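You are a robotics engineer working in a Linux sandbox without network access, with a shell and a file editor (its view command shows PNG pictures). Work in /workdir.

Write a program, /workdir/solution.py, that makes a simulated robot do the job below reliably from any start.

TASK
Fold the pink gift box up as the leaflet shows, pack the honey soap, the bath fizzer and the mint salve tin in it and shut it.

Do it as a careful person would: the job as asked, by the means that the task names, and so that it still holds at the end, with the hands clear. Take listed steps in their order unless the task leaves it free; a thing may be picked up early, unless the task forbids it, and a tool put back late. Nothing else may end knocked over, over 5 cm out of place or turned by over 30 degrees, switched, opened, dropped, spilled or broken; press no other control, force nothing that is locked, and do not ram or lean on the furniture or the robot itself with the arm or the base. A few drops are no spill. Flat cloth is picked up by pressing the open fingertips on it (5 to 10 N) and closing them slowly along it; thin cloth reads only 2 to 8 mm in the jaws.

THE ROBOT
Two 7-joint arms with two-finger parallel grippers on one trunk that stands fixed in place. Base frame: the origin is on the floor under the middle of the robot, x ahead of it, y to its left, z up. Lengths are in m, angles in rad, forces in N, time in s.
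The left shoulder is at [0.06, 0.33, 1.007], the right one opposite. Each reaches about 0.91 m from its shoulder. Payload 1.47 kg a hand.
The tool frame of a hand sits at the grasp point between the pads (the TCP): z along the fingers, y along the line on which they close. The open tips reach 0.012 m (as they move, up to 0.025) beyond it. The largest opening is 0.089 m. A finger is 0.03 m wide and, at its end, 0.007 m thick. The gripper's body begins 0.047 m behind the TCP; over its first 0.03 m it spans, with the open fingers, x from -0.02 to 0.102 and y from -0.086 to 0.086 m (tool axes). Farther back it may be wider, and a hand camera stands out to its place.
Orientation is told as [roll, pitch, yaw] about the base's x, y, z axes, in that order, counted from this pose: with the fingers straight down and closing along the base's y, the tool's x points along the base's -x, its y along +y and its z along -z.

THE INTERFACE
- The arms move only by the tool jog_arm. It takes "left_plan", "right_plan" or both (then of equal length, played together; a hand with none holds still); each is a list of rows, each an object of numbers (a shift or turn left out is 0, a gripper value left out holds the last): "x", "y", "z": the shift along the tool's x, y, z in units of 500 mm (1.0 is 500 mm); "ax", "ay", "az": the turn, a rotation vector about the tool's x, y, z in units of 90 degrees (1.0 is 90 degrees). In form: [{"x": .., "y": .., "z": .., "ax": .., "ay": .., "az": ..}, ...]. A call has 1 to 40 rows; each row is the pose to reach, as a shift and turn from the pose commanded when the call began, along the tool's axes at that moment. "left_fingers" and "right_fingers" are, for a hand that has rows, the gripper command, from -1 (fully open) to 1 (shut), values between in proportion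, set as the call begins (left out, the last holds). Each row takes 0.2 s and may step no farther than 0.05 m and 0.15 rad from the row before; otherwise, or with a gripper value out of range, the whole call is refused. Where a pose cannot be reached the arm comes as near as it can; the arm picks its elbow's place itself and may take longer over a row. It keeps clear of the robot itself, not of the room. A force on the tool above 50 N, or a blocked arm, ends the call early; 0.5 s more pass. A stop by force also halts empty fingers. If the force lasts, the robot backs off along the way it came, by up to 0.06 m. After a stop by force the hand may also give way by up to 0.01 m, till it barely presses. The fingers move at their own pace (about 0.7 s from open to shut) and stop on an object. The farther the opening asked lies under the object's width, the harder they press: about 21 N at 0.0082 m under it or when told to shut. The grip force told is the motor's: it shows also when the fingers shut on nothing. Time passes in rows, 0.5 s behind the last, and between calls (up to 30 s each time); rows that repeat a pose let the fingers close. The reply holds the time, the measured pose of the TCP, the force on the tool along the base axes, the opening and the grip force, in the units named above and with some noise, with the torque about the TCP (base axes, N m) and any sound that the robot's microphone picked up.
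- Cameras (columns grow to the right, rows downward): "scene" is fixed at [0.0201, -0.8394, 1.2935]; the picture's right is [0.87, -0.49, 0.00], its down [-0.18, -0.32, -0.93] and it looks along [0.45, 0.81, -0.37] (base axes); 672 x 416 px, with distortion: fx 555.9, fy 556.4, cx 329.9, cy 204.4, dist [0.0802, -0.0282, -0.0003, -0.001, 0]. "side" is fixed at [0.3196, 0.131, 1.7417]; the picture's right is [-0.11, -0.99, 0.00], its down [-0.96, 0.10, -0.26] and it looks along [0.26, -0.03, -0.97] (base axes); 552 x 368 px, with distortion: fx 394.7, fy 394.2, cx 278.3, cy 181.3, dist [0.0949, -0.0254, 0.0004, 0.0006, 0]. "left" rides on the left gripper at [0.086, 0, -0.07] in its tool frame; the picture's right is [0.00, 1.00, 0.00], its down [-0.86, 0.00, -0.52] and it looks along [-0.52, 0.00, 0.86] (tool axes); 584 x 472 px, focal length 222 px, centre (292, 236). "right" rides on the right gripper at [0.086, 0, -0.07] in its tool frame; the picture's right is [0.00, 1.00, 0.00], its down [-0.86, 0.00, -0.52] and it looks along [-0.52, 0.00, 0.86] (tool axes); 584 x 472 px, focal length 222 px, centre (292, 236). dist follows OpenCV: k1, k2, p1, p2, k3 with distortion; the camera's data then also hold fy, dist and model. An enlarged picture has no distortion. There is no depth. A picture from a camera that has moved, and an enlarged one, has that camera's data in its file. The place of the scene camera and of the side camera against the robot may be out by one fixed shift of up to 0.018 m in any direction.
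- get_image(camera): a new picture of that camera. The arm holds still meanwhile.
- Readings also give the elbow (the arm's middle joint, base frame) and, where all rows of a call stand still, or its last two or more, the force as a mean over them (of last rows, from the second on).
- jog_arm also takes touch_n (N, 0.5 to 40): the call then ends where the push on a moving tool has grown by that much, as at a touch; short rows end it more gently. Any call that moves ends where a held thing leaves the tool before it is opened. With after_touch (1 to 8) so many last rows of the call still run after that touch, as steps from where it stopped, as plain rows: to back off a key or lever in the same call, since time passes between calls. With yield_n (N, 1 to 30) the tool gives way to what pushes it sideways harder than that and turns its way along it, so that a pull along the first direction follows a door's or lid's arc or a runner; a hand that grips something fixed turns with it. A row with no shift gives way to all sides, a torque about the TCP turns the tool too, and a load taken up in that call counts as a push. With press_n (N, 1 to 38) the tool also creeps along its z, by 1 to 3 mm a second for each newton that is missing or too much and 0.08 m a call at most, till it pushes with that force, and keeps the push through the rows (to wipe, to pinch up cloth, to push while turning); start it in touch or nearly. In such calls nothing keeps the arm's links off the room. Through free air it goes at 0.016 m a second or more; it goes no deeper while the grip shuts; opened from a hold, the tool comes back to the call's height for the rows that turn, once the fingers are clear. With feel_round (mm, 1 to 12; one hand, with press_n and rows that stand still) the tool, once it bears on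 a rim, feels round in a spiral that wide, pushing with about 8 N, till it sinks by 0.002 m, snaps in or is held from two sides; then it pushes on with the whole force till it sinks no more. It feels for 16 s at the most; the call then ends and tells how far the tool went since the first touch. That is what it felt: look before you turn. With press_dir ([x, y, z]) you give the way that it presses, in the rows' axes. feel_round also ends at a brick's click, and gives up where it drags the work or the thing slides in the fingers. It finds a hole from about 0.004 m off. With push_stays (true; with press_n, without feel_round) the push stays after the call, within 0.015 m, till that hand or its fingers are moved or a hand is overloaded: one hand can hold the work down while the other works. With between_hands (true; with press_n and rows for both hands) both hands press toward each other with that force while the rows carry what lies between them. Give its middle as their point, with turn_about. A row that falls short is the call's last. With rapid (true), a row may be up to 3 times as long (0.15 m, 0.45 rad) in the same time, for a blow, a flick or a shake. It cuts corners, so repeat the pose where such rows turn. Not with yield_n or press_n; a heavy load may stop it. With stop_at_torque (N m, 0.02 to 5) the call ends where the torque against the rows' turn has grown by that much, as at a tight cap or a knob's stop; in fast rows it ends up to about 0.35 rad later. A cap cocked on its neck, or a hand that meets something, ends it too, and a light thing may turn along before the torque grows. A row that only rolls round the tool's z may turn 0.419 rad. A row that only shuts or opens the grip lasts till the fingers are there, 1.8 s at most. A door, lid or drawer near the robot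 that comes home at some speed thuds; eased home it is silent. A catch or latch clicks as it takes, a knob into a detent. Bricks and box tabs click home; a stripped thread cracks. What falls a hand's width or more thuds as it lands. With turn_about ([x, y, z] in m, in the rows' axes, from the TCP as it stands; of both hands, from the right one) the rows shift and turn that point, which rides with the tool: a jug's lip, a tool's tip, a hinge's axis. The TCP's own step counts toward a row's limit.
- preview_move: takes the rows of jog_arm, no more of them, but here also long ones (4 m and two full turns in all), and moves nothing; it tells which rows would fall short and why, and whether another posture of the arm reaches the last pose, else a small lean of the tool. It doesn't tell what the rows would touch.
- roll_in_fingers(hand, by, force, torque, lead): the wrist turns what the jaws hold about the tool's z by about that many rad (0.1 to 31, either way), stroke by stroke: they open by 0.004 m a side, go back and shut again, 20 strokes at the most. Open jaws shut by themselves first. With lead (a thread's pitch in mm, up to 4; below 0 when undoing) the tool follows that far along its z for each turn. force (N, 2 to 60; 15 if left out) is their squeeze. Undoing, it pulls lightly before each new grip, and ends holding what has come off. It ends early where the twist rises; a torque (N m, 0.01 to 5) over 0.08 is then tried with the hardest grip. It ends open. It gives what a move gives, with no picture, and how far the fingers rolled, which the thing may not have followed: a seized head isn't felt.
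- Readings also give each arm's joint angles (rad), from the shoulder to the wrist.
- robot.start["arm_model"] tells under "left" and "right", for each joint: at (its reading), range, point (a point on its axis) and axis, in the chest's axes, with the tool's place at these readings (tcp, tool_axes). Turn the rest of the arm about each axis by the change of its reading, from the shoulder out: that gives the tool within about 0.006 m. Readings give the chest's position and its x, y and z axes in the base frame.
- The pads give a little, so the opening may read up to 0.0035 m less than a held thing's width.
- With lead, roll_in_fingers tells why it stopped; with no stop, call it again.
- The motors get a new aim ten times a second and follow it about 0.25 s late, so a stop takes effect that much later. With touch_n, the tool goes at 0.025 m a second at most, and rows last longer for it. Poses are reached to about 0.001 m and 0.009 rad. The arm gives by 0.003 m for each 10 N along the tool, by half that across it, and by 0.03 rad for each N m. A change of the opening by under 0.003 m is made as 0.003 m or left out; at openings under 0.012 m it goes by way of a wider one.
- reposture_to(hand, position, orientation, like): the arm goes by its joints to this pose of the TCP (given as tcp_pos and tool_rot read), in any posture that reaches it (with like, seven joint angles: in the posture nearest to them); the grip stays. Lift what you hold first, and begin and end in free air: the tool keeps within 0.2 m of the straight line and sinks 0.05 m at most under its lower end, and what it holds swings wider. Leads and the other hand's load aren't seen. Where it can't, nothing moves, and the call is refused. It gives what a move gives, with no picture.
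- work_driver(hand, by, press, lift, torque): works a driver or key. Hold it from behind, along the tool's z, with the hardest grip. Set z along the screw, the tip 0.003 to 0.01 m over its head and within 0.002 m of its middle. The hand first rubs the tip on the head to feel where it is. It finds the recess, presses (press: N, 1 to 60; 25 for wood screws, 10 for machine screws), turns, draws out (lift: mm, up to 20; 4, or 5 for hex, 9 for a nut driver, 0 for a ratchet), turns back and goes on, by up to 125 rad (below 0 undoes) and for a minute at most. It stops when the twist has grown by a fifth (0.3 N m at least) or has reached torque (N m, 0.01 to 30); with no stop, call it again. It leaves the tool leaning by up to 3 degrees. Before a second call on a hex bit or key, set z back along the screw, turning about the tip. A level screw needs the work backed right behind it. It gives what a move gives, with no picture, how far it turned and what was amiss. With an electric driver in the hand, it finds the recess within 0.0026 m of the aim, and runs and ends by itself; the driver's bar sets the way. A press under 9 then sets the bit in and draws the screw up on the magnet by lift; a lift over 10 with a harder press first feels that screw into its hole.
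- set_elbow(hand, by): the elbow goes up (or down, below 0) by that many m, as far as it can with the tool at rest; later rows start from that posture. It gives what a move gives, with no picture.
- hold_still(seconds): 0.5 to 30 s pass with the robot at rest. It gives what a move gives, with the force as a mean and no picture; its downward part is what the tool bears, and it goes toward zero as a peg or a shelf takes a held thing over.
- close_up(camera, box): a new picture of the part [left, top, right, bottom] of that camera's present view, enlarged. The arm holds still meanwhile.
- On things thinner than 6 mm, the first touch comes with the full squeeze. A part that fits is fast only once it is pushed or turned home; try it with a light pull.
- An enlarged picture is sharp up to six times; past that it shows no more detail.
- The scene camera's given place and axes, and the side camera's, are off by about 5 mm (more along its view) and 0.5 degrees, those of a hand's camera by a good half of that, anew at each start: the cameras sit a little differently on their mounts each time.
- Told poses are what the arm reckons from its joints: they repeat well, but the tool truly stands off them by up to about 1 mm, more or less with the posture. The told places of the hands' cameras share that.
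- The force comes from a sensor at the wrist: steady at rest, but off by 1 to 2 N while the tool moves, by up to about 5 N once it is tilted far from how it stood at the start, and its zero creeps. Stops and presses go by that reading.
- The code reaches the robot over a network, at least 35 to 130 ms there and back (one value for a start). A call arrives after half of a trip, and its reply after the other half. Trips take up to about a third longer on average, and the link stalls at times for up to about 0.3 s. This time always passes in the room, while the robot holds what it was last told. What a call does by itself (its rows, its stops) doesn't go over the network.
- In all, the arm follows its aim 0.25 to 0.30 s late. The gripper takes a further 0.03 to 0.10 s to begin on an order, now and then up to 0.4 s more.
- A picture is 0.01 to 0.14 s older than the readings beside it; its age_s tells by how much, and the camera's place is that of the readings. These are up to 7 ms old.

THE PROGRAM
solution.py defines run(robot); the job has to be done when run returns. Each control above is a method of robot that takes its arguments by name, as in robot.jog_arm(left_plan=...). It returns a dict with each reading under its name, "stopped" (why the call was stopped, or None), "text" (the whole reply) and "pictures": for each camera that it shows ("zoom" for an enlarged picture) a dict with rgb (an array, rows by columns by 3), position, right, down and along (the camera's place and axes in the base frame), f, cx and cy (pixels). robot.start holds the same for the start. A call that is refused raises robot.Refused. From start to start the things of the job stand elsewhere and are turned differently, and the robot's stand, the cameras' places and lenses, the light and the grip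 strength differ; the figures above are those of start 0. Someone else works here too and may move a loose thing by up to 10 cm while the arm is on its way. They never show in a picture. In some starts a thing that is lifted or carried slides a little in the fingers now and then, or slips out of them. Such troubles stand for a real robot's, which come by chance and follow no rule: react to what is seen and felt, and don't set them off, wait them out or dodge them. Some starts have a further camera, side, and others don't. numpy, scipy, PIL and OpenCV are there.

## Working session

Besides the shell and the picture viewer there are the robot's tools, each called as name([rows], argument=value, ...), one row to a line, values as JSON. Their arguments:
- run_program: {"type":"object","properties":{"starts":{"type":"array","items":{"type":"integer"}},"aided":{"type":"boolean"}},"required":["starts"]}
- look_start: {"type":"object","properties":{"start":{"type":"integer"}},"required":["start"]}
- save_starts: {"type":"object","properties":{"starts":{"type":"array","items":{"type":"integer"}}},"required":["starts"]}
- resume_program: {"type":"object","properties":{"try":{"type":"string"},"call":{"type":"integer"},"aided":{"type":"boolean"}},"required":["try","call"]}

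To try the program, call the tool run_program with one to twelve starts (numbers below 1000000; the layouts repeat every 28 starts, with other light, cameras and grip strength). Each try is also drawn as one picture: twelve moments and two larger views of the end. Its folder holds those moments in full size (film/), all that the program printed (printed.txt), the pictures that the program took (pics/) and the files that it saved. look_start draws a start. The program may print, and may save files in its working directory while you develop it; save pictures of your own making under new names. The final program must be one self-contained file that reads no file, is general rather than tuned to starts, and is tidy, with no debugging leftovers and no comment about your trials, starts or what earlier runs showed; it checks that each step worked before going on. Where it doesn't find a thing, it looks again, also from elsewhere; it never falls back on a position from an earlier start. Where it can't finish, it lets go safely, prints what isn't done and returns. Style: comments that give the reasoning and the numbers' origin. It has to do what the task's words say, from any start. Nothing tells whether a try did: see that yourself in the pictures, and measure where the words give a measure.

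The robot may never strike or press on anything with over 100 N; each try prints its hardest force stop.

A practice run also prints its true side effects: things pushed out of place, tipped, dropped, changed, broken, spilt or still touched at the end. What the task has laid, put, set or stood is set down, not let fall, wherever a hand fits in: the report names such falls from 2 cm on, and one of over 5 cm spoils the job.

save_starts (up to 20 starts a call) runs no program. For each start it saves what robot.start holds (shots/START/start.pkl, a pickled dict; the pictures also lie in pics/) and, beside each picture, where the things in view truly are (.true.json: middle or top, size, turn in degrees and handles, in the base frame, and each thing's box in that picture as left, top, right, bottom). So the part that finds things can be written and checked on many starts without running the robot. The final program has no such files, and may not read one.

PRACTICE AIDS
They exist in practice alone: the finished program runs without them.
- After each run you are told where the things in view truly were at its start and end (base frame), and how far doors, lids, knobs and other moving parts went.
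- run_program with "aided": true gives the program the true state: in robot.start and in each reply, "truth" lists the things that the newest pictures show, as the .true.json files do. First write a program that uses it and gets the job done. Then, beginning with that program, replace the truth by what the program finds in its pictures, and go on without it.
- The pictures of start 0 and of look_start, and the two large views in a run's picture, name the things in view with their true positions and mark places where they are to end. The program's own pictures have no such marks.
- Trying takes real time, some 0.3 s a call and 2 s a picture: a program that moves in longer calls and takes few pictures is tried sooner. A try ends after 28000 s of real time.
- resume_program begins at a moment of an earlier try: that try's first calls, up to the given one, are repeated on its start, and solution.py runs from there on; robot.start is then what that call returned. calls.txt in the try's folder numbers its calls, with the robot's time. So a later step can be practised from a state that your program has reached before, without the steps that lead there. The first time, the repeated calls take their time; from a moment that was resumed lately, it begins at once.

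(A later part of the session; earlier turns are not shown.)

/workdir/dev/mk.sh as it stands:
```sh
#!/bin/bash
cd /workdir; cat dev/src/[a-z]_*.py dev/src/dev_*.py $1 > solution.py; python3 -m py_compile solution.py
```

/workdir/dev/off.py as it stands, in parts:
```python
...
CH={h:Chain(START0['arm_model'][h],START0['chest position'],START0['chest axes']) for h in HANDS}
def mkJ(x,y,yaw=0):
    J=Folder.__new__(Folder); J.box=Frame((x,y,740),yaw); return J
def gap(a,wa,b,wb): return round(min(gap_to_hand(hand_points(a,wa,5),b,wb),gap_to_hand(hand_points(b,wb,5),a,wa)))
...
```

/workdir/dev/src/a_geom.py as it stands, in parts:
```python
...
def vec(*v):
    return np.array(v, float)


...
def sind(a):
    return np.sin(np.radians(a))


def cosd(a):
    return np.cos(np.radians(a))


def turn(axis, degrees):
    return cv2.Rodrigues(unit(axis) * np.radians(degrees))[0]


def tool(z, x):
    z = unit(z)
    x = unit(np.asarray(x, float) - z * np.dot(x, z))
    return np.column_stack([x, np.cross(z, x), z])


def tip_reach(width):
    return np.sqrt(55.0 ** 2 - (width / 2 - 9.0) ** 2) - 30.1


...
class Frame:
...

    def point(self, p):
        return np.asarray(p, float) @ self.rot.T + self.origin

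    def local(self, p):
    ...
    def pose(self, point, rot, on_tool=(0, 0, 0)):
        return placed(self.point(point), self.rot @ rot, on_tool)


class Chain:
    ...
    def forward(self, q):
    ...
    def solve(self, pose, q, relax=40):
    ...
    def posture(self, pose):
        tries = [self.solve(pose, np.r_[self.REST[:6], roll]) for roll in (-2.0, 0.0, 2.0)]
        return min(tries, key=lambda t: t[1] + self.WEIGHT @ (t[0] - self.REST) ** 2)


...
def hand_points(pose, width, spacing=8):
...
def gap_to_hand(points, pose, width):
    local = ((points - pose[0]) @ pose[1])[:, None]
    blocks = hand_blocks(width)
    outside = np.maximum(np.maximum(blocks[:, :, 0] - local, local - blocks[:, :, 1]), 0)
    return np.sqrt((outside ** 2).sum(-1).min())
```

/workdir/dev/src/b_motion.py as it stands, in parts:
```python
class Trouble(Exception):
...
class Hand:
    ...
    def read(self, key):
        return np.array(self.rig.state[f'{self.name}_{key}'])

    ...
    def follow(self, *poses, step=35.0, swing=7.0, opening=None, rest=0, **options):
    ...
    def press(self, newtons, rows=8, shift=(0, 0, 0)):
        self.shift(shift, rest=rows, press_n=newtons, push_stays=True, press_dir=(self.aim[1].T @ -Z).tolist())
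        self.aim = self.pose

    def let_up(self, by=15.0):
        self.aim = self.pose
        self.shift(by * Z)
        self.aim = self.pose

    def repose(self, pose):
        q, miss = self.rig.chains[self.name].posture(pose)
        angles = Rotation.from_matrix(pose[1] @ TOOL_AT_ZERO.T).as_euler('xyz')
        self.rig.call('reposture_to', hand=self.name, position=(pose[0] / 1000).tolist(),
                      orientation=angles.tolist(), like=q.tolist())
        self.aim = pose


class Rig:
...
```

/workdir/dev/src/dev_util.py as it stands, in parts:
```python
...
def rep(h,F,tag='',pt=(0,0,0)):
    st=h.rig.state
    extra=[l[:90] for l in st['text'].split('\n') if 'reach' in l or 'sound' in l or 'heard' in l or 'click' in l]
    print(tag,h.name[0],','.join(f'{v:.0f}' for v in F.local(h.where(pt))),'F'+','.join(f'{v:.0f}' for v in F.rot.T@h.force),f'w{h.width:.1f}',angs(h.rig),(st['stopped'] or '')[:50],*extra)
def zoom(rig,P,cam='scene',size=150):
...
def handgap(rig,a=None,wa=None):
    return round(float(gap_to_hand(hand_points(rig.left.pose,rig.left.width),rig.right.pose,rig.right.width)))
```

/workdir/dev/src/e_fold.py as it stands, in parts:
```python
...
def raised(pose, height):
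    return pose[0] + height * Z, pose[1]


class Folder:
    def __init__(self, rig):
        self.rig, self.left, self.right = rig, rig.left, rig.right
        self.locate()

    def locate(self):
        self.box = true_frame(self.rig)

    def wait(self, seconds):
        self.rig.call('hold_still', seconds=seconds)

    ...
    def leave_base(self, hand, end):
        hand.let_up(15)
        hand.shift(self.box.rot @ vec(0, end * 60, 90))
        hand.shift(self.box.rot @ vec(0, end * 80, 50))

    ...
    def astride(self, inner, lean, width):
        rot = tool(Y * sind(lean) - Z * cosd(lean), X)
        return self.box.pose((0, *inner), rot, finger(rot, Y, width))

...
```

```bash
cd /workdir; cat dev/off.py; cat dev/vis.py; python3 -c "
from PIL import Image; im=Image.open('dev/blank.png'); print(im.size)"; cat runs/035_start8/calls.txt | tail -14 | tr '\n' ';'
```

```text
import glob,pickle
src=''.join(open(f).read() for f in sorted(glob.glob('/workdir/dev/src/[a-z]_*.py'))+sorted(glob.glob('/workdir/dev/src/dev_*.py')))
exec(src)
CH={h:Chain(START0['arm_model'][h],START0['chest position'],START0['chest axes']) for h in HANDS}
def mkJ(x,y,yaw=0):
    J=Folder.__new__(Folder); J.box=Frame((x,y,740),yaw); return J
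def gap(a,wa,b,wb): return round(min(gap_to_hand(hand_points(a,wa,5),b,wb),gap_to_hand(hand_points(b,wb,5),a,wa)))
def wrist(h,pose):
    q,m=CH[h].posture(pose); P=CH[h].forward(q)[2]
    return round(m),np.round(q,1)
import json, numpy as np, cv2
def load(path):
    c=json.load(open(path+'.json')); 
    for k in ('position','right','down','along'): c[k]=np.array(c[k])
    c['bgr']=cv2.imread(path+'.png'); return c
def project(c,P):
    d=np.asarray(P)-c['position']; z=d@c['along']; x=d@c['right']/z; y=d@c['down']/z
    if 'dist' in c and c['dist'] is not None:
        k1,k2,p1,p2,k3=c['dist']; r2=x*x+y*y; g=1+k1*r2+k2*r2*r2+k3*r2**3
        x,y=x*g+2*p1*x*y+p2*(r2+2*x*x), y*g+p1*(r2+2*y*y)+2*p2*x*y
    return np.stack([c['cx']+c['f']*x,c['cy']+c.get('fy',c['f'])*y],-1)
def ortho(c,o,u,v,ur,vr,res):
    U,V=np.meshgrid(np.arange(ur[0],ur[1],res),np.arange(vr[0],vr[1],res))
    P=o+U[...,None]*u+V[...,None]*v
    q=project(c,P).astype(np.float32)
    return cv2.remap(c['bgr'],q[...,0]-0.5,q[...,1]-0.5,cv2.INTER_CUBIC)
(1934, 1067)
148 330.2 s jog_arm;149 331.4 s jog_arm;150 332.4 s jog_arm;151 334.0 s jog_arm;152 336.4 s jog_arm;153 338.8 s jog_arm;154 341.2 s jog_arm;155 342.4 s jog_arm;156 343.9 s jog_arm;157 344.9 s jog_arm;158 346.3 s jog_arm;159 347.5 s jog_arm;160 347.6 s get_image;161 347.6 s close_up;
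```

View /workdir/dev/blank.png

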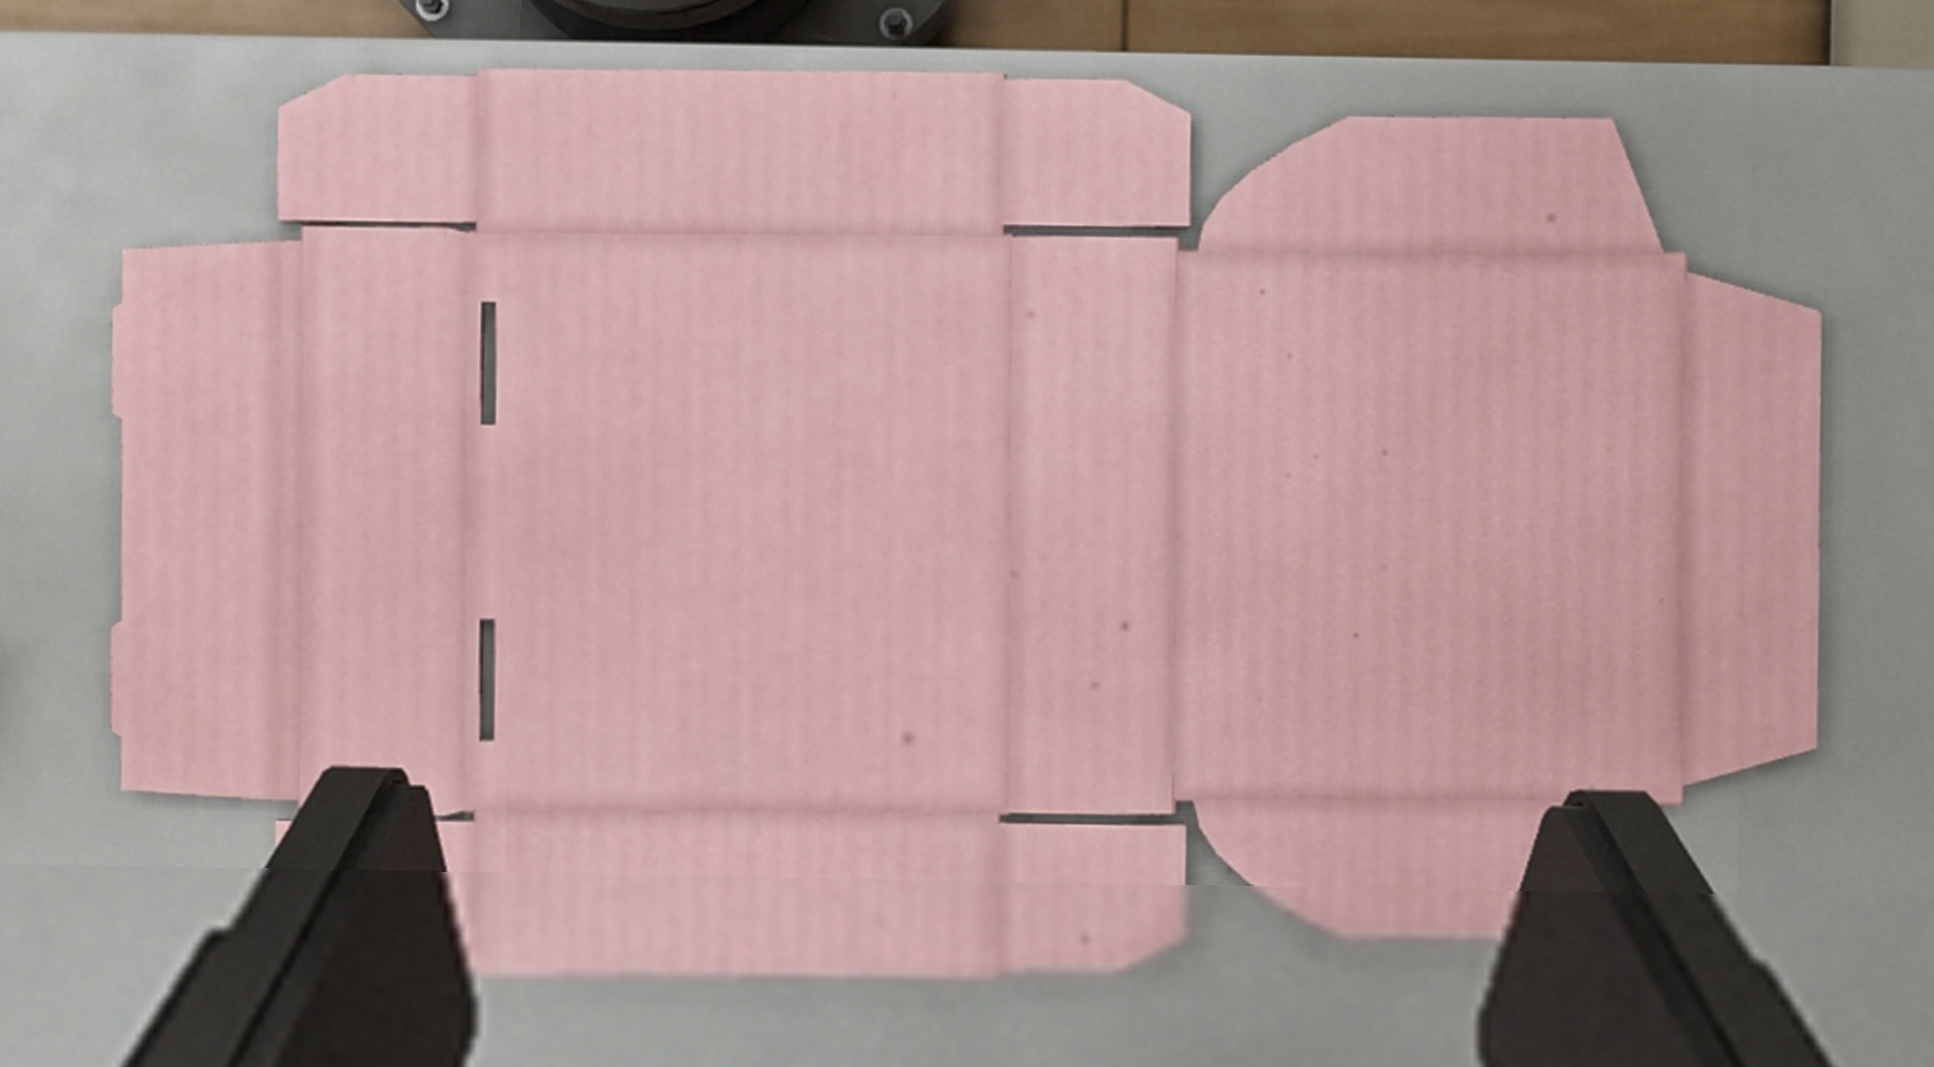

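```bash
cd /workdir && cat > dev/src/c_blank.py <<'E'


HALF_X, HALF_Y, WALL, MID = 86.5, 81.5, 49.1, 1.5
EAR_Y, RIM = 78.2, 6.7


def cut_panels():
    """name: (parent, point on its crease, way out from the crease, outline), all on the flat blank."""
    def across(y0, x0, y1, x1):
        return [(-x0, y0), (x0, y0), (x1, y1), (-x1, y1)]
    panels = {'base': (None, None, None, across(-HALF_Y, HALF_X, HALF_Y, HALF_X)),
              'front': ('base', -HALF_Y * Y, -Y, across(-HALF_Y, 88.5, -130.6, 88.5)),
              'rim': ('front', -130.6 * Y, -Y, across(-130.6, 84, -137.3, 84)),
              'inner': ('rim', -137.3 * Y, -Y, across(-137.3, 84, -184.2, 81)),
              'back': ('base', HALF_Y * Y, Y, across(HALF_Y, HALF_X, 130.6, HALF_X)),
              'lid': ('back', 130.6 * Y, Y, across(130.6, 82.3, 284, 82.3)),
              'flap': ('lid', 284 * Y, Y, across(284, 77, 324.5, 65.5))}
    wing = [(82.3 + s, 137.3 + s * s / 36.5) for s in np.linspace(0, 40.5, 6)] + [(122.8, 262), (82.3, 277)]
    for s in (-1, 1):
        for name, parent, crease, out, outline in (
                ('side', 'base', s * HALF_X * X, s * X, [(HALF_X, -EAR_Y), (135.7, -EAR_Y), (135.7, EAR_Y), (HALF_X, EAR_Y)]),
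                ('front ear', ('side', s), -EAR_Y * Y, -Y, [(90, -EAR_Y), (134.2, -EAR_Y), (134.2, -116.5), (124.5, -137.5), (90, -137.5)]),
                ('back ear', ('side', s), EAR_Y * Y, Y, [(89.5, EAR_Y), (133.5, EAR_Y), (133.5, 116), (124, 135.5), (89.5, 135.5)]),
                ('wing', 'lid', s * 82.3 * X, s * X, wing)):
            panels[name, s] = parent, crease, out, [(s * x, y) for x, y in outline]
    return panels


PANELS = cut_panels()


def folded(name, angles):
    """Turn and shift that take a panel from the flat blank to its place at these crease angles."""
    parent, crease, out, _ = PANELS[name]
    if parent is None:
        return np.eye(3), np.zeros(3)
    rot, shift = folded(parent, angles)
    bend, crease = turn(np.cross(out, Z), angles.get(name, 0)), crease + MID * Z
    return rot @ bend, shift + rot @ (crease - bend @ crease)


def pinch(box, angles, name, spot, way, camera):
    """Pose of a hand that pinches a panel; spot, way and camera are told on the flat blank."""
    rot, shift = folded(name, angles)
    return box.pose(rot @ vec(*spot, MID) + shift, rot @ tool(way, camera), (0, 0, tip_reach(3)))
E
sed -i '/^HALF_X, HALF_Y, WALL, MID = /d; /^EAR_Y, RIM = /d' dev/src/e_fold.py
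cat >> dev/off.py <<'E'
def box_points(box,ang,skip=()):
    out={}
    for n,(_,_,_,o) in PANELS.items():
        if n in skip: continue
        o=np.array(o,np.float32); lo,hi=o.min(0),o.max(0)
        g=[(x,y) for x in np.linspace(lo[0],hi[0],int((hi[0]-lo[0])/5)+2) for y in np.linspace(lo[1],hi[1],int((hi[1]-lo[1])/5)+2) if cv2.pointPolygonTest(o,(float(x),float(y)),True)>=-.01]
        r,t=folded(n,ang); out[n]=box.point(np.c_[np.array(g),np.full(len(g),1.5)]@r.T+t)
    return out
def check(h,pose,w,box,ang,skip=(),other=None,q0=None):
    g={n:gap_to_hand(p,pose,w)-1.5 for n,p in box_points(box,ang,skip).items()}; n=min(g,key=g.get)
    q,m=CH[h].posture(pose) if q0 is None else CH[h].solve(pose,q0,relax=0)
    P=CH[h].forward(q)[2]
    s=f"miss {m:.0f} q {np.round(q,1)} table {hand_points(pose,w)[:,2].min()-740:.0f} {n} {g[n]:.0f} wrist {np.round(P[5]).astype(int)} elbow z {P[3][2]:.0f}"
    if other: s+=f" hands {gap(pose,w,*other)}"
    return q,s
TRAY={('side',1):90,('side',-1):90,('front ear',1):90,('front ear',-1):90,'front':90,'rim':90,'inner':90,('back ear',1):87,('back ear',-1):87}
E
cat > /tmp/a.py <<'E'
exec(open('/workdir/dev/off.py').read())
for bx,by in ((420,150),(570,95)):
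  box=Frame((bx,by,740),0)
  hold=box.pose((0,-78.2,22),tool(-Z,X),(0,0,tip_reach(10)))
  print('BOX',bx,by,check('right',hold,10,box,TRAY,skip=('front','rim','inner'))[1])
  b=45
  for s in (-1,1):
    q=None
    for a in (0,45,90,135):
      ang={**TRAY,'back':48,'lid':5,('wing',s):a}
      p=pinch(box,ang,('wing',s),(s*108,236),vec(-s*cosd(b),-sind(b),0),vec(s*sind(b),-cosd(b),0))
      q,t=check('left',p,3,box,ang,[('wing',s)],(hold,10),q); print('wing',s,a,t)
  for cam in (1,-1):
    q=None
    for a in (0,50,100,140):
      ang={**TRAY,'back':15,'lid':0,('wing',1):80,('wing',-1):80,'flap':a}
      p=pinch(box,ang,'flap',(0,307),-Y,cam*X)
      q,t=check('left',p,3,box,ang,['flap'],(hold,10),q); print('flap',cam,a,t)
E
python3 /tmp/a.py
```

```text
BOX 420 150 miss 0 q [ 0.8  0.5  0.   2.  -0.   0.7  0.9] table 22 ('front ear', -1) 11 wrist [ 370   15 1034] elbow z 1243
wing -1 0 miss 99 q [-1.5 -1.9  1.3  3.1  2.2  2.4  2.1] table 101 lid 14 wrist [ 191  358 1056] elbow z 916 hands 210
wing -1 45 miss 165 q [-0.6 -2.   1.   3.1  1.4  1.7  3. ] table 126 lid 14 wrist [ 141  247 1090] elbow z 911 hands 160
wing -1 90 miss 211 q [-1.6 -2.   0.9  2.7  1.3  2.3  3. ] table 135 lid 13 wrist [ 277  239 1165] elbow z 918 hands 65
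wing -1 135 miss 180 q [-2.8 -2.   0.2  2.   0.7  3.1  3. ] table 126 lid 3 wrist [ 439  295 1265] elbow z 933 hands 93
wing 1 0 miss 0 q [-0.2  1.   0.   0.9  0.3  2.1 -0.4] table 101 lid 14 wrist [ 670  449 1073] elbow z 1123 hands 210
wing 1 45 miss 0 q [-0.1  0.5  0.1  1.5 -0.   1.6 -0.9] table 126 lid 14 wrist [ 590  324 1146] elbow z 1236 hands 157
wing 1 90 miss 0 q [-0.1  0.   0.2  2.2 -0.2  0.9 -1.3] table 135 lid 13 wrist [ 428  286 1149] elbow z 1300 hands 65
wing 1 135 miss 0 q [ 0.1 -0.3 -0.1  2.8 -0.1  0.1 -2.1] table 126 lid 3 wrist [ 283  328 1070] elbow z 1302 hands 93
flap 1 0 miss 0 q [-0.9  0.8  0.   1.8  0.7  1.7 -1.2] table 24 lid 22 wrist [391 693 938] elbow z 1183 hands 321
flap 1 50 miss 0 q [-0.5  0.1 -0.   2.4  0.5  1.  -0.8] table 71 lid 22 wrist [ 368  501 1084] elbow z 1296 hands 289
flap 1 100 miss 0 q [-0.5 -0.1  0.5  2.6 -0.6  0.7  0.5] table 71 lid 20 wrist [ 352  333 1075] elbow z 1303 hands 131
flap 1 140 miss 0 q [-0.3  0.5  0.7  2.4 -1.2  1.6  1.3] table 40 lid 8 wrist [398 191 984] elbow z 1252 hands 12
flap -1 0 miss 0 q [-0.8  0.8 -0.   1.8  0.7  1.7  2. ] table 24 lid 22 wrist [392 693 938] elbow z 1183 hands 321
flap -1 50 miss 0 q [-0.5  0.1 -0.   2.4  0.5  1.   2.3] table 71 lid 22 wrist [ 368  501 1084] elbow z 1296 hands 289
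flap -1 100 miss 147 q [-1.  -0.2  1.   2.6 -0.5  0.7  3. ] table 71 lid 20 wrist [ 349  327 1072] elbow z 1301 hands 131
flap -1 140 miss 10 q [-1.3 -1.6  1.9  2.4  0.6  1.   3. ] table 40 lid 8 wrist [344 158 912] elbow z 988 hands 12
BOX 570 95 miss 0 q [ 0.6  0.7  0.   1.6 -0.   0.9  0.6] table 22 ('front ear', -1) 11 wrist [ 507  -26 1034] elbow z 1197
wing -1 0 miss 0 q [-0.4  0.1 -0.   2.9 -1.  -0.9 -2.2] table 101 lid 14 wrist [237 415 953] elbow z 1289 hands 210
wing -1 45 miss 0 q [ 0.3 -0.3 -0.2  2.8 -0.6  0.2 -1.5] table 126 lid 14 wrist [ 283  313 1077] elbow z 1300 hands 160
wing -1 90 miss 0 q [ 0.5 -0.  -0.2  2.2 -0.2  0.9 -1.2] table 135 lid 13 wrist [ 416  240 1150] elbow z 1301 hands 65
wing -1 135 miss 0 q [ 0.4  0.5 -0.3  1.6  0.2  1.6 -1. ] table 126 lid 3 wrist [ 576  266 1146] elbow z 1241 hands 93
wing 1 0 miss 114 q [-0.1  1.5  0.4  0.1  0.1  2.3 -0.1] table 101 lid 14 wrist [ 697  415 1053] elbow z 991 hands 210
wing 1 45 miss 47 q [ 0.1  1.3  0.2  0.1 -0.1  2.2 -0.8] table 126 lid 14 wrist [ 688  276 1137] elbow z 1028 hands 157
wing 1 90 miss 470 q [ 0.3  1.9  0.  -0.  -0.4  2.6 -1.6] table 135 lid 13 wrist [655 176 849] elbow z 870 hands 65
wing 1 135 miss 720 q [ 0.2  2.   0.  -0.  -0.4  2.8 -2.4] table 126 lid 3 wrist [630 209 756] elbow z 830 hands 93
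flap 1 0 miss 0 q [-0.7  1.   0.1  1.4  0.9  1.7 -0.9] table 24 lid 22 wrist [524 641 929] elbow z 1129 hands 321
flap 1 50 miss 0 q [-0.2  0.4 -0.   1.9  0.5  1.  -0.6] table 71 lid 22 wrist [ 507  457 1079] elbow z 1257 hands 289
flap 1 100 miss 0 q [ 0.3  0.4 -0.2  2.  -0.5  0.9  0.4] table 71 lid 20 wrist [ 501  276 1074] elbow z 1264 hands 131
flap 1 140 miss 0 q [ 0.7  0.7 -0.3  1.8 -0.8  1.3  0.9] table 40 lid 8 wrist [521 130 971] elbow z 1190 hands 12
flap -1 0 miss 0 q [-0.7  1.   0.1  1.4  0.9  1.7  2.2] table 24 lid 22 wrist [525 640 929] elbow z 1130 hands 321
flap -1 50 miss 0 q [-0.2  0.4 -0.1  1.9  0.5  1.   2.5] table 71 lid 22 wrist [ 508  457 1079] elbow z 1257 hands 289
flap -1 100 miss 22 q [ 1.1  0.7 -1.1  2.   0.2  0.8  3. ] table 71 lid 20 wrist [ 494  244 1059] elbow z 1220 hands 131
flap -1 140 miss 6 q [ 1.4  1.8 -1.5  1.8  0.6  1.2  3. ] table 40 lid 8 wrist [494 102 911] elbow z 948 hands 12
```

```bash
cd /workdir && python3 - <<'E'
s=open('dev/src/a_geom.py').read()
s=s.replace('''    def point(self, p):
        return np.asarray(p, float) @ self.rot.T + self.origin
''','''    def tipped(self, pivot, degrees):
        frame = Frame(self.origin, self.yaw)
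        frame.rot = self.rot @ turn(X, degrees)
        frame.origin = self.point(pivot) - frame.rot @ pivot
        return frame

    def point(self, p):
        return np.asarray(p, float) @ self.rot.T + self.origin
''')
open('dev/src/a_geom.py','w').write(s)
s=open('dev/src/e_fold.py').read()
s+='''
    def take(self, hand, pose, opening, away=60):
        hand.repose(backed(pose, away))
        hand.follow(backed(pose, away - 5), opening=opening)
        hand.follow(pose, step=15)
        hand.follow(opening=0, rest=3)
        rep(hand, self.box, 'pinch')
        if hand.width < 1.5:
            raise Trouble('missed')

    def crease(self, hand, grip, start, angle):
        hand.follow(*[grip(a) for a in np.linspace(start, angle, 24)[1:]])
        self.wait(10)
        rep(hand, self.box, 'twisted'); print('gap', handgap(self.rig))
        hand.follow(*[grip(a) for a in np.linspace(angle, 0.68 * (angle - 17), 9)[1:]])
        hand.grip(24)
        hand.follow(backed(hand.aim, 70))
        rep(hand, self.box, 'free')

    def hold_rim(self, hand):
        spot = self.astride((-76, 58), 40, 0)
        spot = spot[0] + self.box.rot @ vec(30, 0, 0), spot[1]
        hand.follow(raised(spot, 40), spot, opening=0)
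        hand.press(12)
        rep(hand, self.box, 'rim')
        self.locate()

    def back_ear(self, hand, side):
        grip = lambda a: pinch(self.box, {('side', side): 89.5, ('back ear', side): a}, ('back ear', side), (side * 107.5, EAR_Y + 36), -side * X, -side * Y)
        self.take(hand, grip(-10), 36)
        self.crease(hand, grip, -10, 146)

    def front_grip(self, box, x=0):
        return box.pose((x, -78.2, 20), tool(-Z, X), (0, 0, tip_reach(10)))

    def wing_grip(self, side, back, angle, lid=3, slant=60):
        return pinch(self.box, {'back': back, 'lid': lid, ('wing', side): angle}, ('wing', side), (side * 111, 240),
                     vec(-side * cosd(slant), -sind(slant), 0), vec(side * sind(slant), -cosd(slant), 0))
'''
s=s.replace('''class Folder:''','''def backed(pose, by):
    return pose[0] - by * pose[1][:, 2], pose[1]


class Folder:''')
open('dev/src/e_fold.py','w').write(s)
E
cat > /tmp/a.py <<'E'
exec(open('/workdir/dev/off.py').read())
J=mkJ(496,153); flat=J.box
sp=J.astride((-76,52),40,0); sp=(sp[0]+vec(30,0,0),sp[1]); print(check('right',sp,0,flat,TRAY,['rim','front','inner'])[1])
for side in (1,-1):
  q=None
  for a in (-10,70,146):
    ang={**TRAY,('back ear',side):a}
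    p=pinch(J.box,ang,('back ear',side),(side*107.5,EAR_Y+36),-side*X,-side*Y)
    q,t=check('left',p,3,flat,ang,[('back ear',side)],(sp,0),q); print('ear',side,a,t)
J.box=flat.tipped(vec(0,-83,0),20); hold=J.front_grip(J.box); print(check('right',hold,10,J.box,TRAY,['rim','front','inner'])[1])
q=None
for s,b,a in ((-1,-2,0),(-1,45,0),(-1,90,0),(-1,48,0),(-1,48,65),(-1,48,128),(1,48,0),(1,48,65),(1,48,128)):
    ang={**TRAY,'back':b,'lid':3,('wing',s):a}
    if s==1 and a==0: q=None
    q,t=check('left',J.wing_grip(s,b,a),3,J.box,ang,[('wing',s)],(hold,10),q); print('wing',s,b,a,t)
hold=J.front_grip(flat); q=None
for a in (0,50,100,142):
    ang={**TRAY,'back':12,'lid':0,('wing',1):76,('wing',-1):76,'flap':a}
    p=pinch(flat,ang,'flap',(10,309),vec(sind(15),-cosd(15),0),X)
    q,t=check('left',p,3,flat,ang,['flap'],(hold,10),q); print('flap',a,t)
E
python3 /tmp/a.py
```

```text
miss 0 q [ 0.4  0.5  0.2  1.9  1.1  0.6 -0.4] table 48 ('front ear', 1) 3 wrist [ 455  -76 1017] elbow z 1233
ear 1 -10 miss 0 q [ 0.1  0.5  0.   2.  -0.   0.7 -1.6] table 22 ('side', 1) 19 wrist [ 513  276 1034] elbow z 1246 hands 84
ear 1 70 miss 0 q [ 0.4  0.4 -0.2  2.1  0.1  0.6 -0.3] table 22 ('side', 1) 19 wrist [ 473  249 1034] elbow z 1261 hands 108
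ear 1 146 miss 0 q [ 0.7  0.5 -0.4  2.   0.3  0.7  1. ] table 22 ('side', 1) 3 wrist [ 486  204 1034] elbow z 1248 hands 61
ear -1 -10 miss 0 q [ 0.2 -0.  -0.   2.7 -0.   0.5  1.9] table 22 ('side', -1) 19 wrist [ 329  280 1034] elbow z 1301 hands 155
ear -1 70 miss 0 q [ 0.2  0.1  0.   2.5 -0.   0.5  0.6] table 22 ('side', -1) 19 wrist [ 369  261 1034] elbow z 1294 hands 125
ear -1 146 miss 0 q [ 0.2  0.1  0.2  2.5 -0.   0.5 -0.6] table 22 ('side', -1) 3 wrist [ 359  228 1034] elbow z 1294 hands 39
miss 0 q [0.6 0.5 0.1 2.  0.5 0.5 0.3] table 17 ('front ear', -1) 11 wrist [ 423  -44 1009] elbow z 1234
wing -1 -2 0 miss 0 q [-0.8  0.1 -0.1  2.6  1.1  1.4  1.7] table 79 lid 14 wrist [ 238  559 1004] elbow z 1291 hands 288
wing -1 45 0 miss 0 q [-0.6 -1.1  0.4  2.9  1.   1.   2.5] table 193 lid 14 wrist [ 197  319 1151] elbow z 1192 hands 223
wing -1 90 0 miss 2 q [-0.6 -1.5  1.2  2.6  0.8  1.1  3. ] table 194 lid 14 wrist [ 184   80 1123] elbow z 1054 hands 99
wing -1 48 0 miss 0 q [-0.6 -1.1  0.5  2.9  1.1  1.1  2.5] table 197 lid 14 wrist [ 197  302 1155] elbow z 1171 hands 217
wing -1 48 65 miss 133 q [-1.7 -2.   0.7  2.4  1.3  2.3  3. ] table 211 lid 14 wrist [ 292  172 1210] elbow z 924 hands 142
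wing -1 48 128 miss 275 q [-2.9 -2.  -0.2  1.6  1.4  3.1  3. ] table 209 flap 2 wrist [ 506  151 1225] elbow z 934 hands 113
wing 1 48 0 miss 0 q [-0.1  1.   0.1  0.5  0.3  2.2 -0. ] table 197 lid 14 wrist [ 677  365 1205] elbow z 1108 hands 217
wing 1 48 65 miss 0 q [ 0.1  0.4  0.1  1.4 -0.1  1.6 -0.9] table 211 lid 14 wrist [ 576  230 1235] elbow z 1248 hands 142
wing 1 48 128 miss 0 q [ 0.1 -0.1  0.1  2.2 -0.2  0.7 -1.8] table 209 flap 2 wrist [ 408  258 1191] elbow z 1304 hands 113
flap 0 miss 0 q [-0.9  0.9  0.1  1.7  1.   1.6 -1.1] table 8 lid 20 wrist [405 691 909] elbow z 1161 hands 322
flap 50 miss 0 q [-0.5  0.2  0.   2.3  0.8  0.8 -1. ] table 58 lid 20 wrist [ 398  505 1058] elbow z 1283 hands 294
flap 100 miss 0 q [-0.2  0.1  0.1  2.5 -1.   0.4  0.7] table 60 lid 18 wrist [ 378  374 1053] elbow z 1297 hands 145
flap 142 miss 0 q [ 0.1  0.4  0.2  2.3 -1.4  1.3  1.3] table 30 lid 5 wrist [414 212 972] elbow z 1254 hands 13
```

```bash
cd /workdir && python3 - <<'E'
s=open('dev/src/b_motion.py').read()
s=s.replace('''    def repose(self, pose):
        q, miss = self.rig.chains[self.name].posture(pose)
''','''    def repose(self, pose, then=()):
        chain = self.rig.chains[self.name]
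        poses = [pose, *then]
        q, miss = chain.posture(poses[-1])
        for earlier in poses[-2::-1]:
            q, miss = chain.solve(earlier, q, relax=5)
''')
open('dev/src/b_motion.py','w').write(s)
s=open('dev/src/e_fold.py').read()
a=s.index('    def take(')
s=s[:a]+'''    def take(self, hand, pose, opening, then=(), away=60):
        hand.repose(backed(pose, away), [pose, *then])
        hand.follow(backed(pose, away - 5), opening=opening)
        hand.follow(pose, step=15)
        hand.follow(opening=0, rest=3)
        rep(hand, self.box, 'pinch')
        if hand.width < 1.5:
            raise Trouble('missed')

    def crease(self, hand, grip, start, angle):
        hand.follow(*[grip(a) for a in np.linspace(start, angle, 24)[1:]])
        self.wait(10)
        rep(hand, self.box, f'twisted gap {handgap(self.rig)}')
        hand.follow(*[grip(a) for a in np.linspace(angle, 0.68 * (angle - 17), 9)[1:]])

    def let_go(self, hand, away=70):
        hand.grip(24)
        hand.follow(backed(hand.aim, away))
        rep(hand, self.box, 'free')

    def hold_rim(self, hand, x=30, newtons=12):
        spot = self.astride((-76, 60), 40, 0)
        spot = spot[0] + self.box.rot @ vec(x, 0, 0), spot[1]
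        hand.follow(raised(spot, 40), spot, opening=0)
        hand.press(newtons)
        rep(hand, self.box, 'rim', (0, 0, tip_reach(0)))
        self.locate()

    def back_ear(self, hand, side):
        grip = lambda a: pinch(self.box, {('side', side): 89.5, ('back ear', side): a}, ('back ear', side), (side * 107.5, EAR_Y + 36), -side * X, -side * Y)
        self.take(hand, grip(-10), 36, [grip(70)])
        self.crease(hand, grip, -10, 146)
        self.let_go(hand)

    def front_grip(self, box, x=0):
        return box.pose((x, -78.2, 20), tool(-Z, X), (0, 0, tip_reach(10)))

    def wing_grip(self, side, back, angle, lid=0, slant=70):
        return pinch(self.box, {'back': back, 'lid': lid, ('wing', side): angle}, ('wing', side), (side * 112, 243),
                     vec(-side * cosd(slant), -sind(slant), 0), vec(side * sind(slant), -cosd(slant), 0))

    def flap_grip(self, back, lid, angle, box=None):
        return pinch(box or self.box, {'back': back, 'lid': lid, 'flap': angle}, 'flap', (0, 300), -Y, X)
'''
open('dev/src/e_fold.py','w').write(s)
E
cat > /tmp/a.py <<'E'
exec(open('/workdir/dev/off.py').read())
J=mkJ(540,90); flat=J.box; hold=J.front_grip(flat)
for s in (-1,1):
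  q=None
  for a in (65,0,65,125):
    ang={**TRAY,'back':47,('wing',s):a}
    q,t=check('left',J.wing_grip(s,47,a),3,J.box,ang,[('wing',s)],(hold,10),q); print('wing',s,a,t)
q=None
for b,a in ((47,0),(20,0),(20,60),(20,125)):
    ang={**TRAY,'back':b,('wing',1):74,('wing',-1):74,'flap':a}
    q,t=check('left',J.flap_grip(b,0,a),3,flat,ang,['flap'],(hold,10),q); print('flap',b,a,t)
T=flat.tipped(vec(0,-83,0),15); hold=J.front_grip(T); q=None
for b in (-2,45,90):
    q,t=check('left',J.flap_grip(b,0,0,T),3,T,{**TRAY,'back':b},['flap'],(hold,10),q); print('raise',b,t)
E
python3 /tmp/a.py
```

```text
wing -1 65 miss 0 q [ 0.1 -0.3 -0.1  2.6  0.6  0.8 -2.4] table 131 lid 14 wrist [ 338  341 1126] elbow z 1304 hands 169
wing -1 0 miss 46 q [ 1.  -1.  -1.4  2.8 -0.3  0.4 -3. ] table 110 lid 14 wrist [ 264  438 1026] elbow z 1183 hands 224
wing -1 65 miss 0 q [ 0.9 -0.5 -1.   2.6  0.1  0.7 -2. ] table 131 lid 14 wrist [ 331  368 1113] elbow z 1281 hands 169
wing -1 125 miss 0 q [ 1.   0.3 -1.2  2.1  0.7  1.3 -1.5] table 129 flap -2 wrist [ 464  354 1143] elbow z 1285 hands 145
wing 1 65 miss 0 q [-0.1  0.6  0.1  1.5  0.4  1.3 -1.4] table 131 lid 14 wrist [ 601  363 1139] elbow z 1226 hands 169
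wing 1 0 miss 0 q [-0.2  1.  -0.   0.8  0.6  1.8 -0.4] table 110 lid 14 wrist [ 678  452 1082] elbow z 1109 hands 224
wing 1 65 miss 0 q [-0.1  0.6  0.   1.5  0.4  1.3 -1.4] table 131 lid 14 wrist [ 601  362 1139] elbow z 1226 hands 169
wing 1 125 miss 0 q [-0.2  0.2  0.2  2.1  0.6  0.8 -2.6] table 129 flap -2 wrist [ 484  347 1116] elbow z 1282 hands 145
flap 47 0 miss 0 q [-0.3  0.3 -0.   2.   0.7  1.3 -0.7] table 156 lid 15 wrist [ 481  471 1132] elbow z 1278 hands 251
flap 20 0 miss 0 q [-0.5  0.8 -0.   1.7  0.9  1.6 -1. ] table 46 lid 15 wrist [499 610 969] elbow z 1182 hands 307
flap 20 60 miss 0 q [ 0.   0.2 -0.2  2.1  0.3  0.8 -0.3] table 85 lid 15 wrist [ 468  387 1098] elbow z 1282 hands 259
flap 20 125 miss 0 q [ 0.6  0.5 -0.2  2.  -0.8  1.2  0.9] table 69 lid 7 wrist [ 490  160 1023] elbow z 1238 hands 30
raise -2 miss 0 q [-0.7  0.8  0.1  1.6  0.9  1.7 -1. ] table 55 lid 15 wrist [497 628 955] elbow z 1168 hands 332
raise 45 miss 0 q [-0.3  0.1  0.1  2.   0.5  1.3 -0.3] table 229 lid 15 wrist [ 468  388 1221] elbow z 1297 hands 257
raise 90 miss 0 q [ 0.1  0.3  0.5  1.5 -0.4  1.5  0.7] table 253 lid 15 wrist [ 481   85 1269] elbow z 1270 hands 55
```

```bash
cd /workdir && python3 - <<'E'
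s=open('dev/src/e_fold.py').read()
a=s.index('    def wing_grip('); b=s.index('    def flap_grip')
s=s[:a]+'''    def wing_grip(self, side, back, angle, lid=0):
        return pinch(self.box, {'back': back, 'lid': lid, ('wing', side): angle}, ('wing', side), (side * 116, 248), -Y, X)

'''+s[b:]
s+='''
    def raise_back(self, goal):
        L, R = self.left, self.right
        R.let_up(25)
        self.locate()
        R.follow(raised(self.front_grip(self.box), 55), opening=30)
        R.follow(self.front_grip(self.box), step=15)
        R.grip(0)
        rep(R, self.box, 'front')
        self.box = goal
        R.follow(raised(self.front_grip(goal), 0.5), step=15)
        tipped = goal.tipped(vec(0, -83, 0), 15)
        R.follow(*[self.front_grip(goal.tipped(vec(0, -83, 0), a)) for a in (5, 10, 15)], swing=3)
        rep(R, self.box, 'tipped')
        self.take(L, self.flap_grip(-2, -1, 0, tipped), 40)
        for a in range(15, 91, 15):
            L.follow(*[backed(self.flap_grip(b, 0, 0, tipped), 2) for b in (a - 10, a - 5, a)], step=12)
            rep(L, self.box, f'back {a}')
        self.wait(10)
        L.follow(*[self.flap_grip(b, 0, 0, tipped) for b in range(85, 45, -5)], step=15)
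        self.let_go(L)
        R.follow(*[self.front_grip(goal.tipped(vec(0, -83, 0), a)) for a in (10, 5, 0)], swing=3)
        rep(R, self.box, 'level')

    def fold_wing(self, side):
        grip = lambda a: self.wing_grip(side, 46, a)
        self.take(self.left, grip(0), 60, [grip(60)])
        self.crease(self.left, grip, 0, 120)
        self.let_go(self.left)

    def fold_flap(self):
        L = self.left
        self.take(L, self.flap_grip(46, 0, 0), 60)
        L.follow(*[self.flap_grip(b, 0, 0) for b in (40, 33, 26, 20)], step=15)
        self.crease(L, lambda a: self.flap_grip(20, 0, a), 0, 122)
        L.follow(*[self.flap_grip(b, 0, 71) for b in (26, 33, 40, 44)], step=15)
        self.let_go(L)
'''
open('dev/src/e_fold.py','w').write(s)
E
cat > dev/e9.py <<'E'
def run(robot):
    rig=Rig(robot); L,R=rig.left,rig.right; J=Folder(rig)
    L.opening=89
    J.leave_base(L,1); J.locate()
    J.hold_rim(R)
    for s in (1,-1): J.back_ear(L,s)
    L.repose((vec(500,480,1000),tool(-Z,X)))
    J.raise_back(Frame((520,100,740),0))
    zoom(rig,J.box.point((0,100,80)),size=220)
    for s in (-1,1): J.fold_wing(s)
    J.fold_flap()
    zoom(rig,J.box.point((0,100,80)),size=220)
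E
dev/mk.sh dev/e9.py
```

```text
(no output)
```

resume_program(try="035_start8", call=155, aided=true)

```text
start 8: the program crashed; ended at 523 s after 70 calls; force stops 0; side effects: gift box front is still touched; gift box inner is still touched; gift box flap is still touched; picture: runs/036_start8/film.png
truly, at the start (base frame, m): pink gift box middle [0.537, 0.123, 0.741], turned 12.0 degrees; honey soap middle [0.546, -0.166, 0.75], turned -160.0 degrees; pink gift box inside top [0.537, 0.124, 0.743], turned 12.0 degrees; bath fizzer middle [0.775, -0.144, 0.75], turned -23.0 degrees; mint salve tin middle [0.762, -0.037, 0.749], turned -95.0 degrees; pink gift box left side middle [0.428, 0.1, 0.741], turned to 0.0 degrees (shut 90.0, open 0.0); pink gift box left back ear middle [0.407, 0.203, 0.741], turned to 0.0 degrees (shut 90.0, open 0.0); pink gift box left front ear middle [0.45, -0.005, 0.741], turned to -0.0 degrees (shut 90.0, open 0.0); pink gift box back wall middle [0.515, 0.227, 0.741], turned to -0.0 degrees (shut 90.0, open 0.0); pink gift box left lid wing middle [0.395, 0.308, 0.741], turned to 0.0 degrees (shut 90.0, open 0.0); pink gift box inner wall middle [0.57, -0.036, 0.741], turned to 0.0 degrees (shut 90.0, open 0.0); pink gift box wall top middle [0.564, -0.009, 0.741], turned to -0.0 degrees (shut 90.0, open 0.0); pink gift box front wall middle [0.559, 0.019, 0.741], turned to -0.0 degrees (shut 90.0, open 0.0); pink gift box lid middle [0.495, 0.325, 0.741], turned to 0.0 degrees (shut 90.0, open 0.0); pink gift box right side middle [0.646, 0.145, 0.741], turned to 0.0 degrees (shut 90.0, open 0.0); pink gift box right back ear middle [0.624, 0.249, 0.741], turned to 0.0 degrees (shut 90.0, open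 0.0)
truly, at the end (base frame, m): pink gift box middle [0.521, 0.094, 0.741], turned 0.0 degrees; honey soap middle [0.546, -0.166, 0.75], turned -160.0 degrees; pink gift box inside top [0.521, 0.095, 0.743], turned 0.0 degrees; bath fizzer middle [0.775, -0.144, 0.75], turned -23.0 degrees; mint salve tin middle [0.762, -0.037, 0.749], turned -95.0 degrees; pink gift box wall top middle [0.521, 0.016, 0.791], turned to 87.3 degrees (shut 90.0, open 0.0); pink gift box inner wall middle [0.521, 0.019, 0.767], turned to 93.2 degrees (shut 90.0, open 0.0); pink gift box front wall middle [0.521, 0.012, 0.766], turned to 90.5 degrees (shut 90.0, open 0.0); pink gift box lid flap middle [0.521, 0.344, 0.886], turned to 8.5 degrees (shut 90.0, open 0.0); pink gift box right front ear middle [0.578, 0.015, 0.766], turned to 90.0 degrees (shut 90.0, open 0.0); pink gift box left front ear middle [0.463, 0.015, 0.766], turned to 90.0 degrees (shut 90.0, open 0.0); pink gift box right side middle [0.608, 0.093, 0.766], turned to 89.7 degrees (shut 90.0, open 0.0); pink gift box left side middle [0.434, 0.094, 0.766], turned to 89.3 degrees (shut 90.0, open 0.0); pink gift box lid middle [0.521, 0.272, 0.821], turned to 2.7 degrees (shut 90.0, open 0.0); pink gift box left lid wing middle [0.433, 0.263, 0.837], turned to 70.2 degrees (shut 90.0, open 0.0); pink gift box right lid wing middle [0.61, 0.263, 0.837], turned to 70.5 degrees (shut 90.0, open 0.0)
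truly, parts that move: pink gift box left side turns from 90 (shut) to 0 (open) degrees: 0 at the start, 0 to 89.6 on the way, 89.3 at the end; pink gift box left back ear turns from 90 (shut) to 0 (open) degrees: 0 at the start, -10.1 to 146.4 on the way, 87 at the end; pink gift box left front ear turns from 90 (shut) to 0 (open) degrees: -0 at the start, -0 to 90.1 on the way, 90 at the end; pink gift box back wall turns from 90 (shut) to 0 (open) degrees: -0 at the start, -1.9 to 39 on the way, 36.9 at the end; pink gift box left lid wing turns from 90 (shut) to 0 (open) degrees: 0 at the start, -0.8 to 119.3 on the way, 70.2 at the end; pink gift box inner wall turns from 90 (shut) to 0 (open) degrees: 0 at the start, 0 to 101.1 on the way, 93.2 at the end; pink gift box wall top turns from 90 (shut) to 0 (open) degrees: -0 at the start, -0 to 87.5 on the way, 87.3 at the end; pink gift box front wall turns from 90 (shut) to 0 (open) degrees: -0 at the start, -0 to 90.6 on the way, 90.5 at the end
ALARM stopped in row 1 (left hand): the held thing left the tool; the commanded pose is now the measured one
rim r 31,-74,54 F-4,-4,13 w0.0 RS=90 LS=90 RFE=90 LFE=90 RBE=-11 LBE=-10 FW=90 WT=86 IW=93 box=[497, 154, 741],-1,0 
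pinch l 93,113,47 F1,0,-0 w3.1 RBE=-10 box=[497, 154, 742],0,0 
twisted gap 62 l 67,49,47 F1,3,0 w3.1 RBE=146 FW=90 
free l 52,79,116 F1,0,0 w23.9 RBE=87 
pinch l -92,113,46 F1,1,0 w2.9  box=[498, 154, 742],0,0 
twisted gap 40 l -66,48,47 F1,1,0 w2.9 LBE=146 
free l -53,79,116 F1,0,-0 w23.9 LBE=87 
front r -0,-78,45 F-0,-1,0 w9.6 IW=94 box=[496, 153, 742],0,0 
tipped r 1,-90,44 F0,-0,-1 w9.6 BW=-2 box=[520, 97, 762],0,14 
pinch l 0,313,96 F1,1,2 w2.9  box=[519, 97, 762],0,14 
back 15 l 0,287,166 F1,-1,0 w2.9 FW=90 LID=6 box=[519, 97, 765],0,16 
back 30 l 0,249,217 F1,-1,0 w2.9 WT=88 LID=11 FL=-1 box=[520, 97, 766],0,17 
back 45 l -0,198,256 F1,0,-0 w2.9  box=[520, 96, 765],0,17 
back 60 l 0,140,281 F0,1,0 w2.9  box=[520, 96, 765],0,16 
back 75 l -0,76,289 F0,1,-0 w2.9 FL=-2 box=[520, 96, 764],0,16 
back 90 l -0,13,281 F-0,1,-1 w3.1 LID=10 
free l -0,208,328 F1,-0,1 w23.9 FW=90 BW=39 FL=-0 box=[519, 97, 762],0,15 
level r 0,-78,45 F-0,-1,-0 w9.6 BW=37 box=[520, 100, 742],0,0 
pinch l -114,216,140 F0,4,6 w26.5 LID=2 box=[521, 96, 742],0,0 
twisted gap 194 l -64,195,161 F-1,4,7 w24.7 LID=6 FL=-3 LW=119 box=[523, 95, 742],-1,0 
free l -94,240,211 F1,-0,1 w24.4 FL=-1 LW=70 box=[519, 100, 742],0,0 
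pinch l 116,216,140 F1,3,4 w2.9 LID=1 box=[519, 99, 742],0,0 
twisted gap 191 l 66,195,160 F2,3,6 w3.1 LID=2 FL=-11 RW=120 
free l 93,240,211 F1,-0,1 w23.9 FL=-1 RW=70 box=[519, 100, 742],0,0 
pinch l 2,259,182 F0,11,11 w0.0 FW=90 FL=8 box=[521, 94, 741],0,0 
Traceback (most recent call last):
  File "solution.py", line 604, in run
    J.fold_flap()
    ~~~~~~~~~~~^^
  File "solution.py", line 552, in fold_flap
    self.take(L, self.flap_grip(46, 0, 0), 60)
    ~~~~~~~~~^^^^^^^^^^^^^^^^^^^^^^^^^^^^^^^^^
  File "solution.py", line 485, in take
    raise Trouble('missed')
<run_path>.Trouble: missed
```

```bash
cd /workdir; ls runs/036_start8/film runs/036_start8/pics | tr '\n' ' '; tail -8 runs/036_start8/calls.txt | tr '\n' ';'
```

```text
runs/036_start8/film: 00_330s.png 01_350s.png 02_376s.png 03_376s.png 04_406s.png 05_428s.png 06_453s.png 07_462s.png 08_486s.png 09_486s.png 10_512s.png 11_523s.png  runs/036_start8/pics: 248_scene.json 248_scene.png 249_zoom.json 249_zoom.png 218 512.1 s hold_still;219 514.5 s jog_arm;220 516.6 s jog_arm;221 517.6 s jog_arm;222 519.5 s reposture_to;223 520.3 s jog_arm;224 521.7 s jog_arm;225 523.3 s jog_arm;
```

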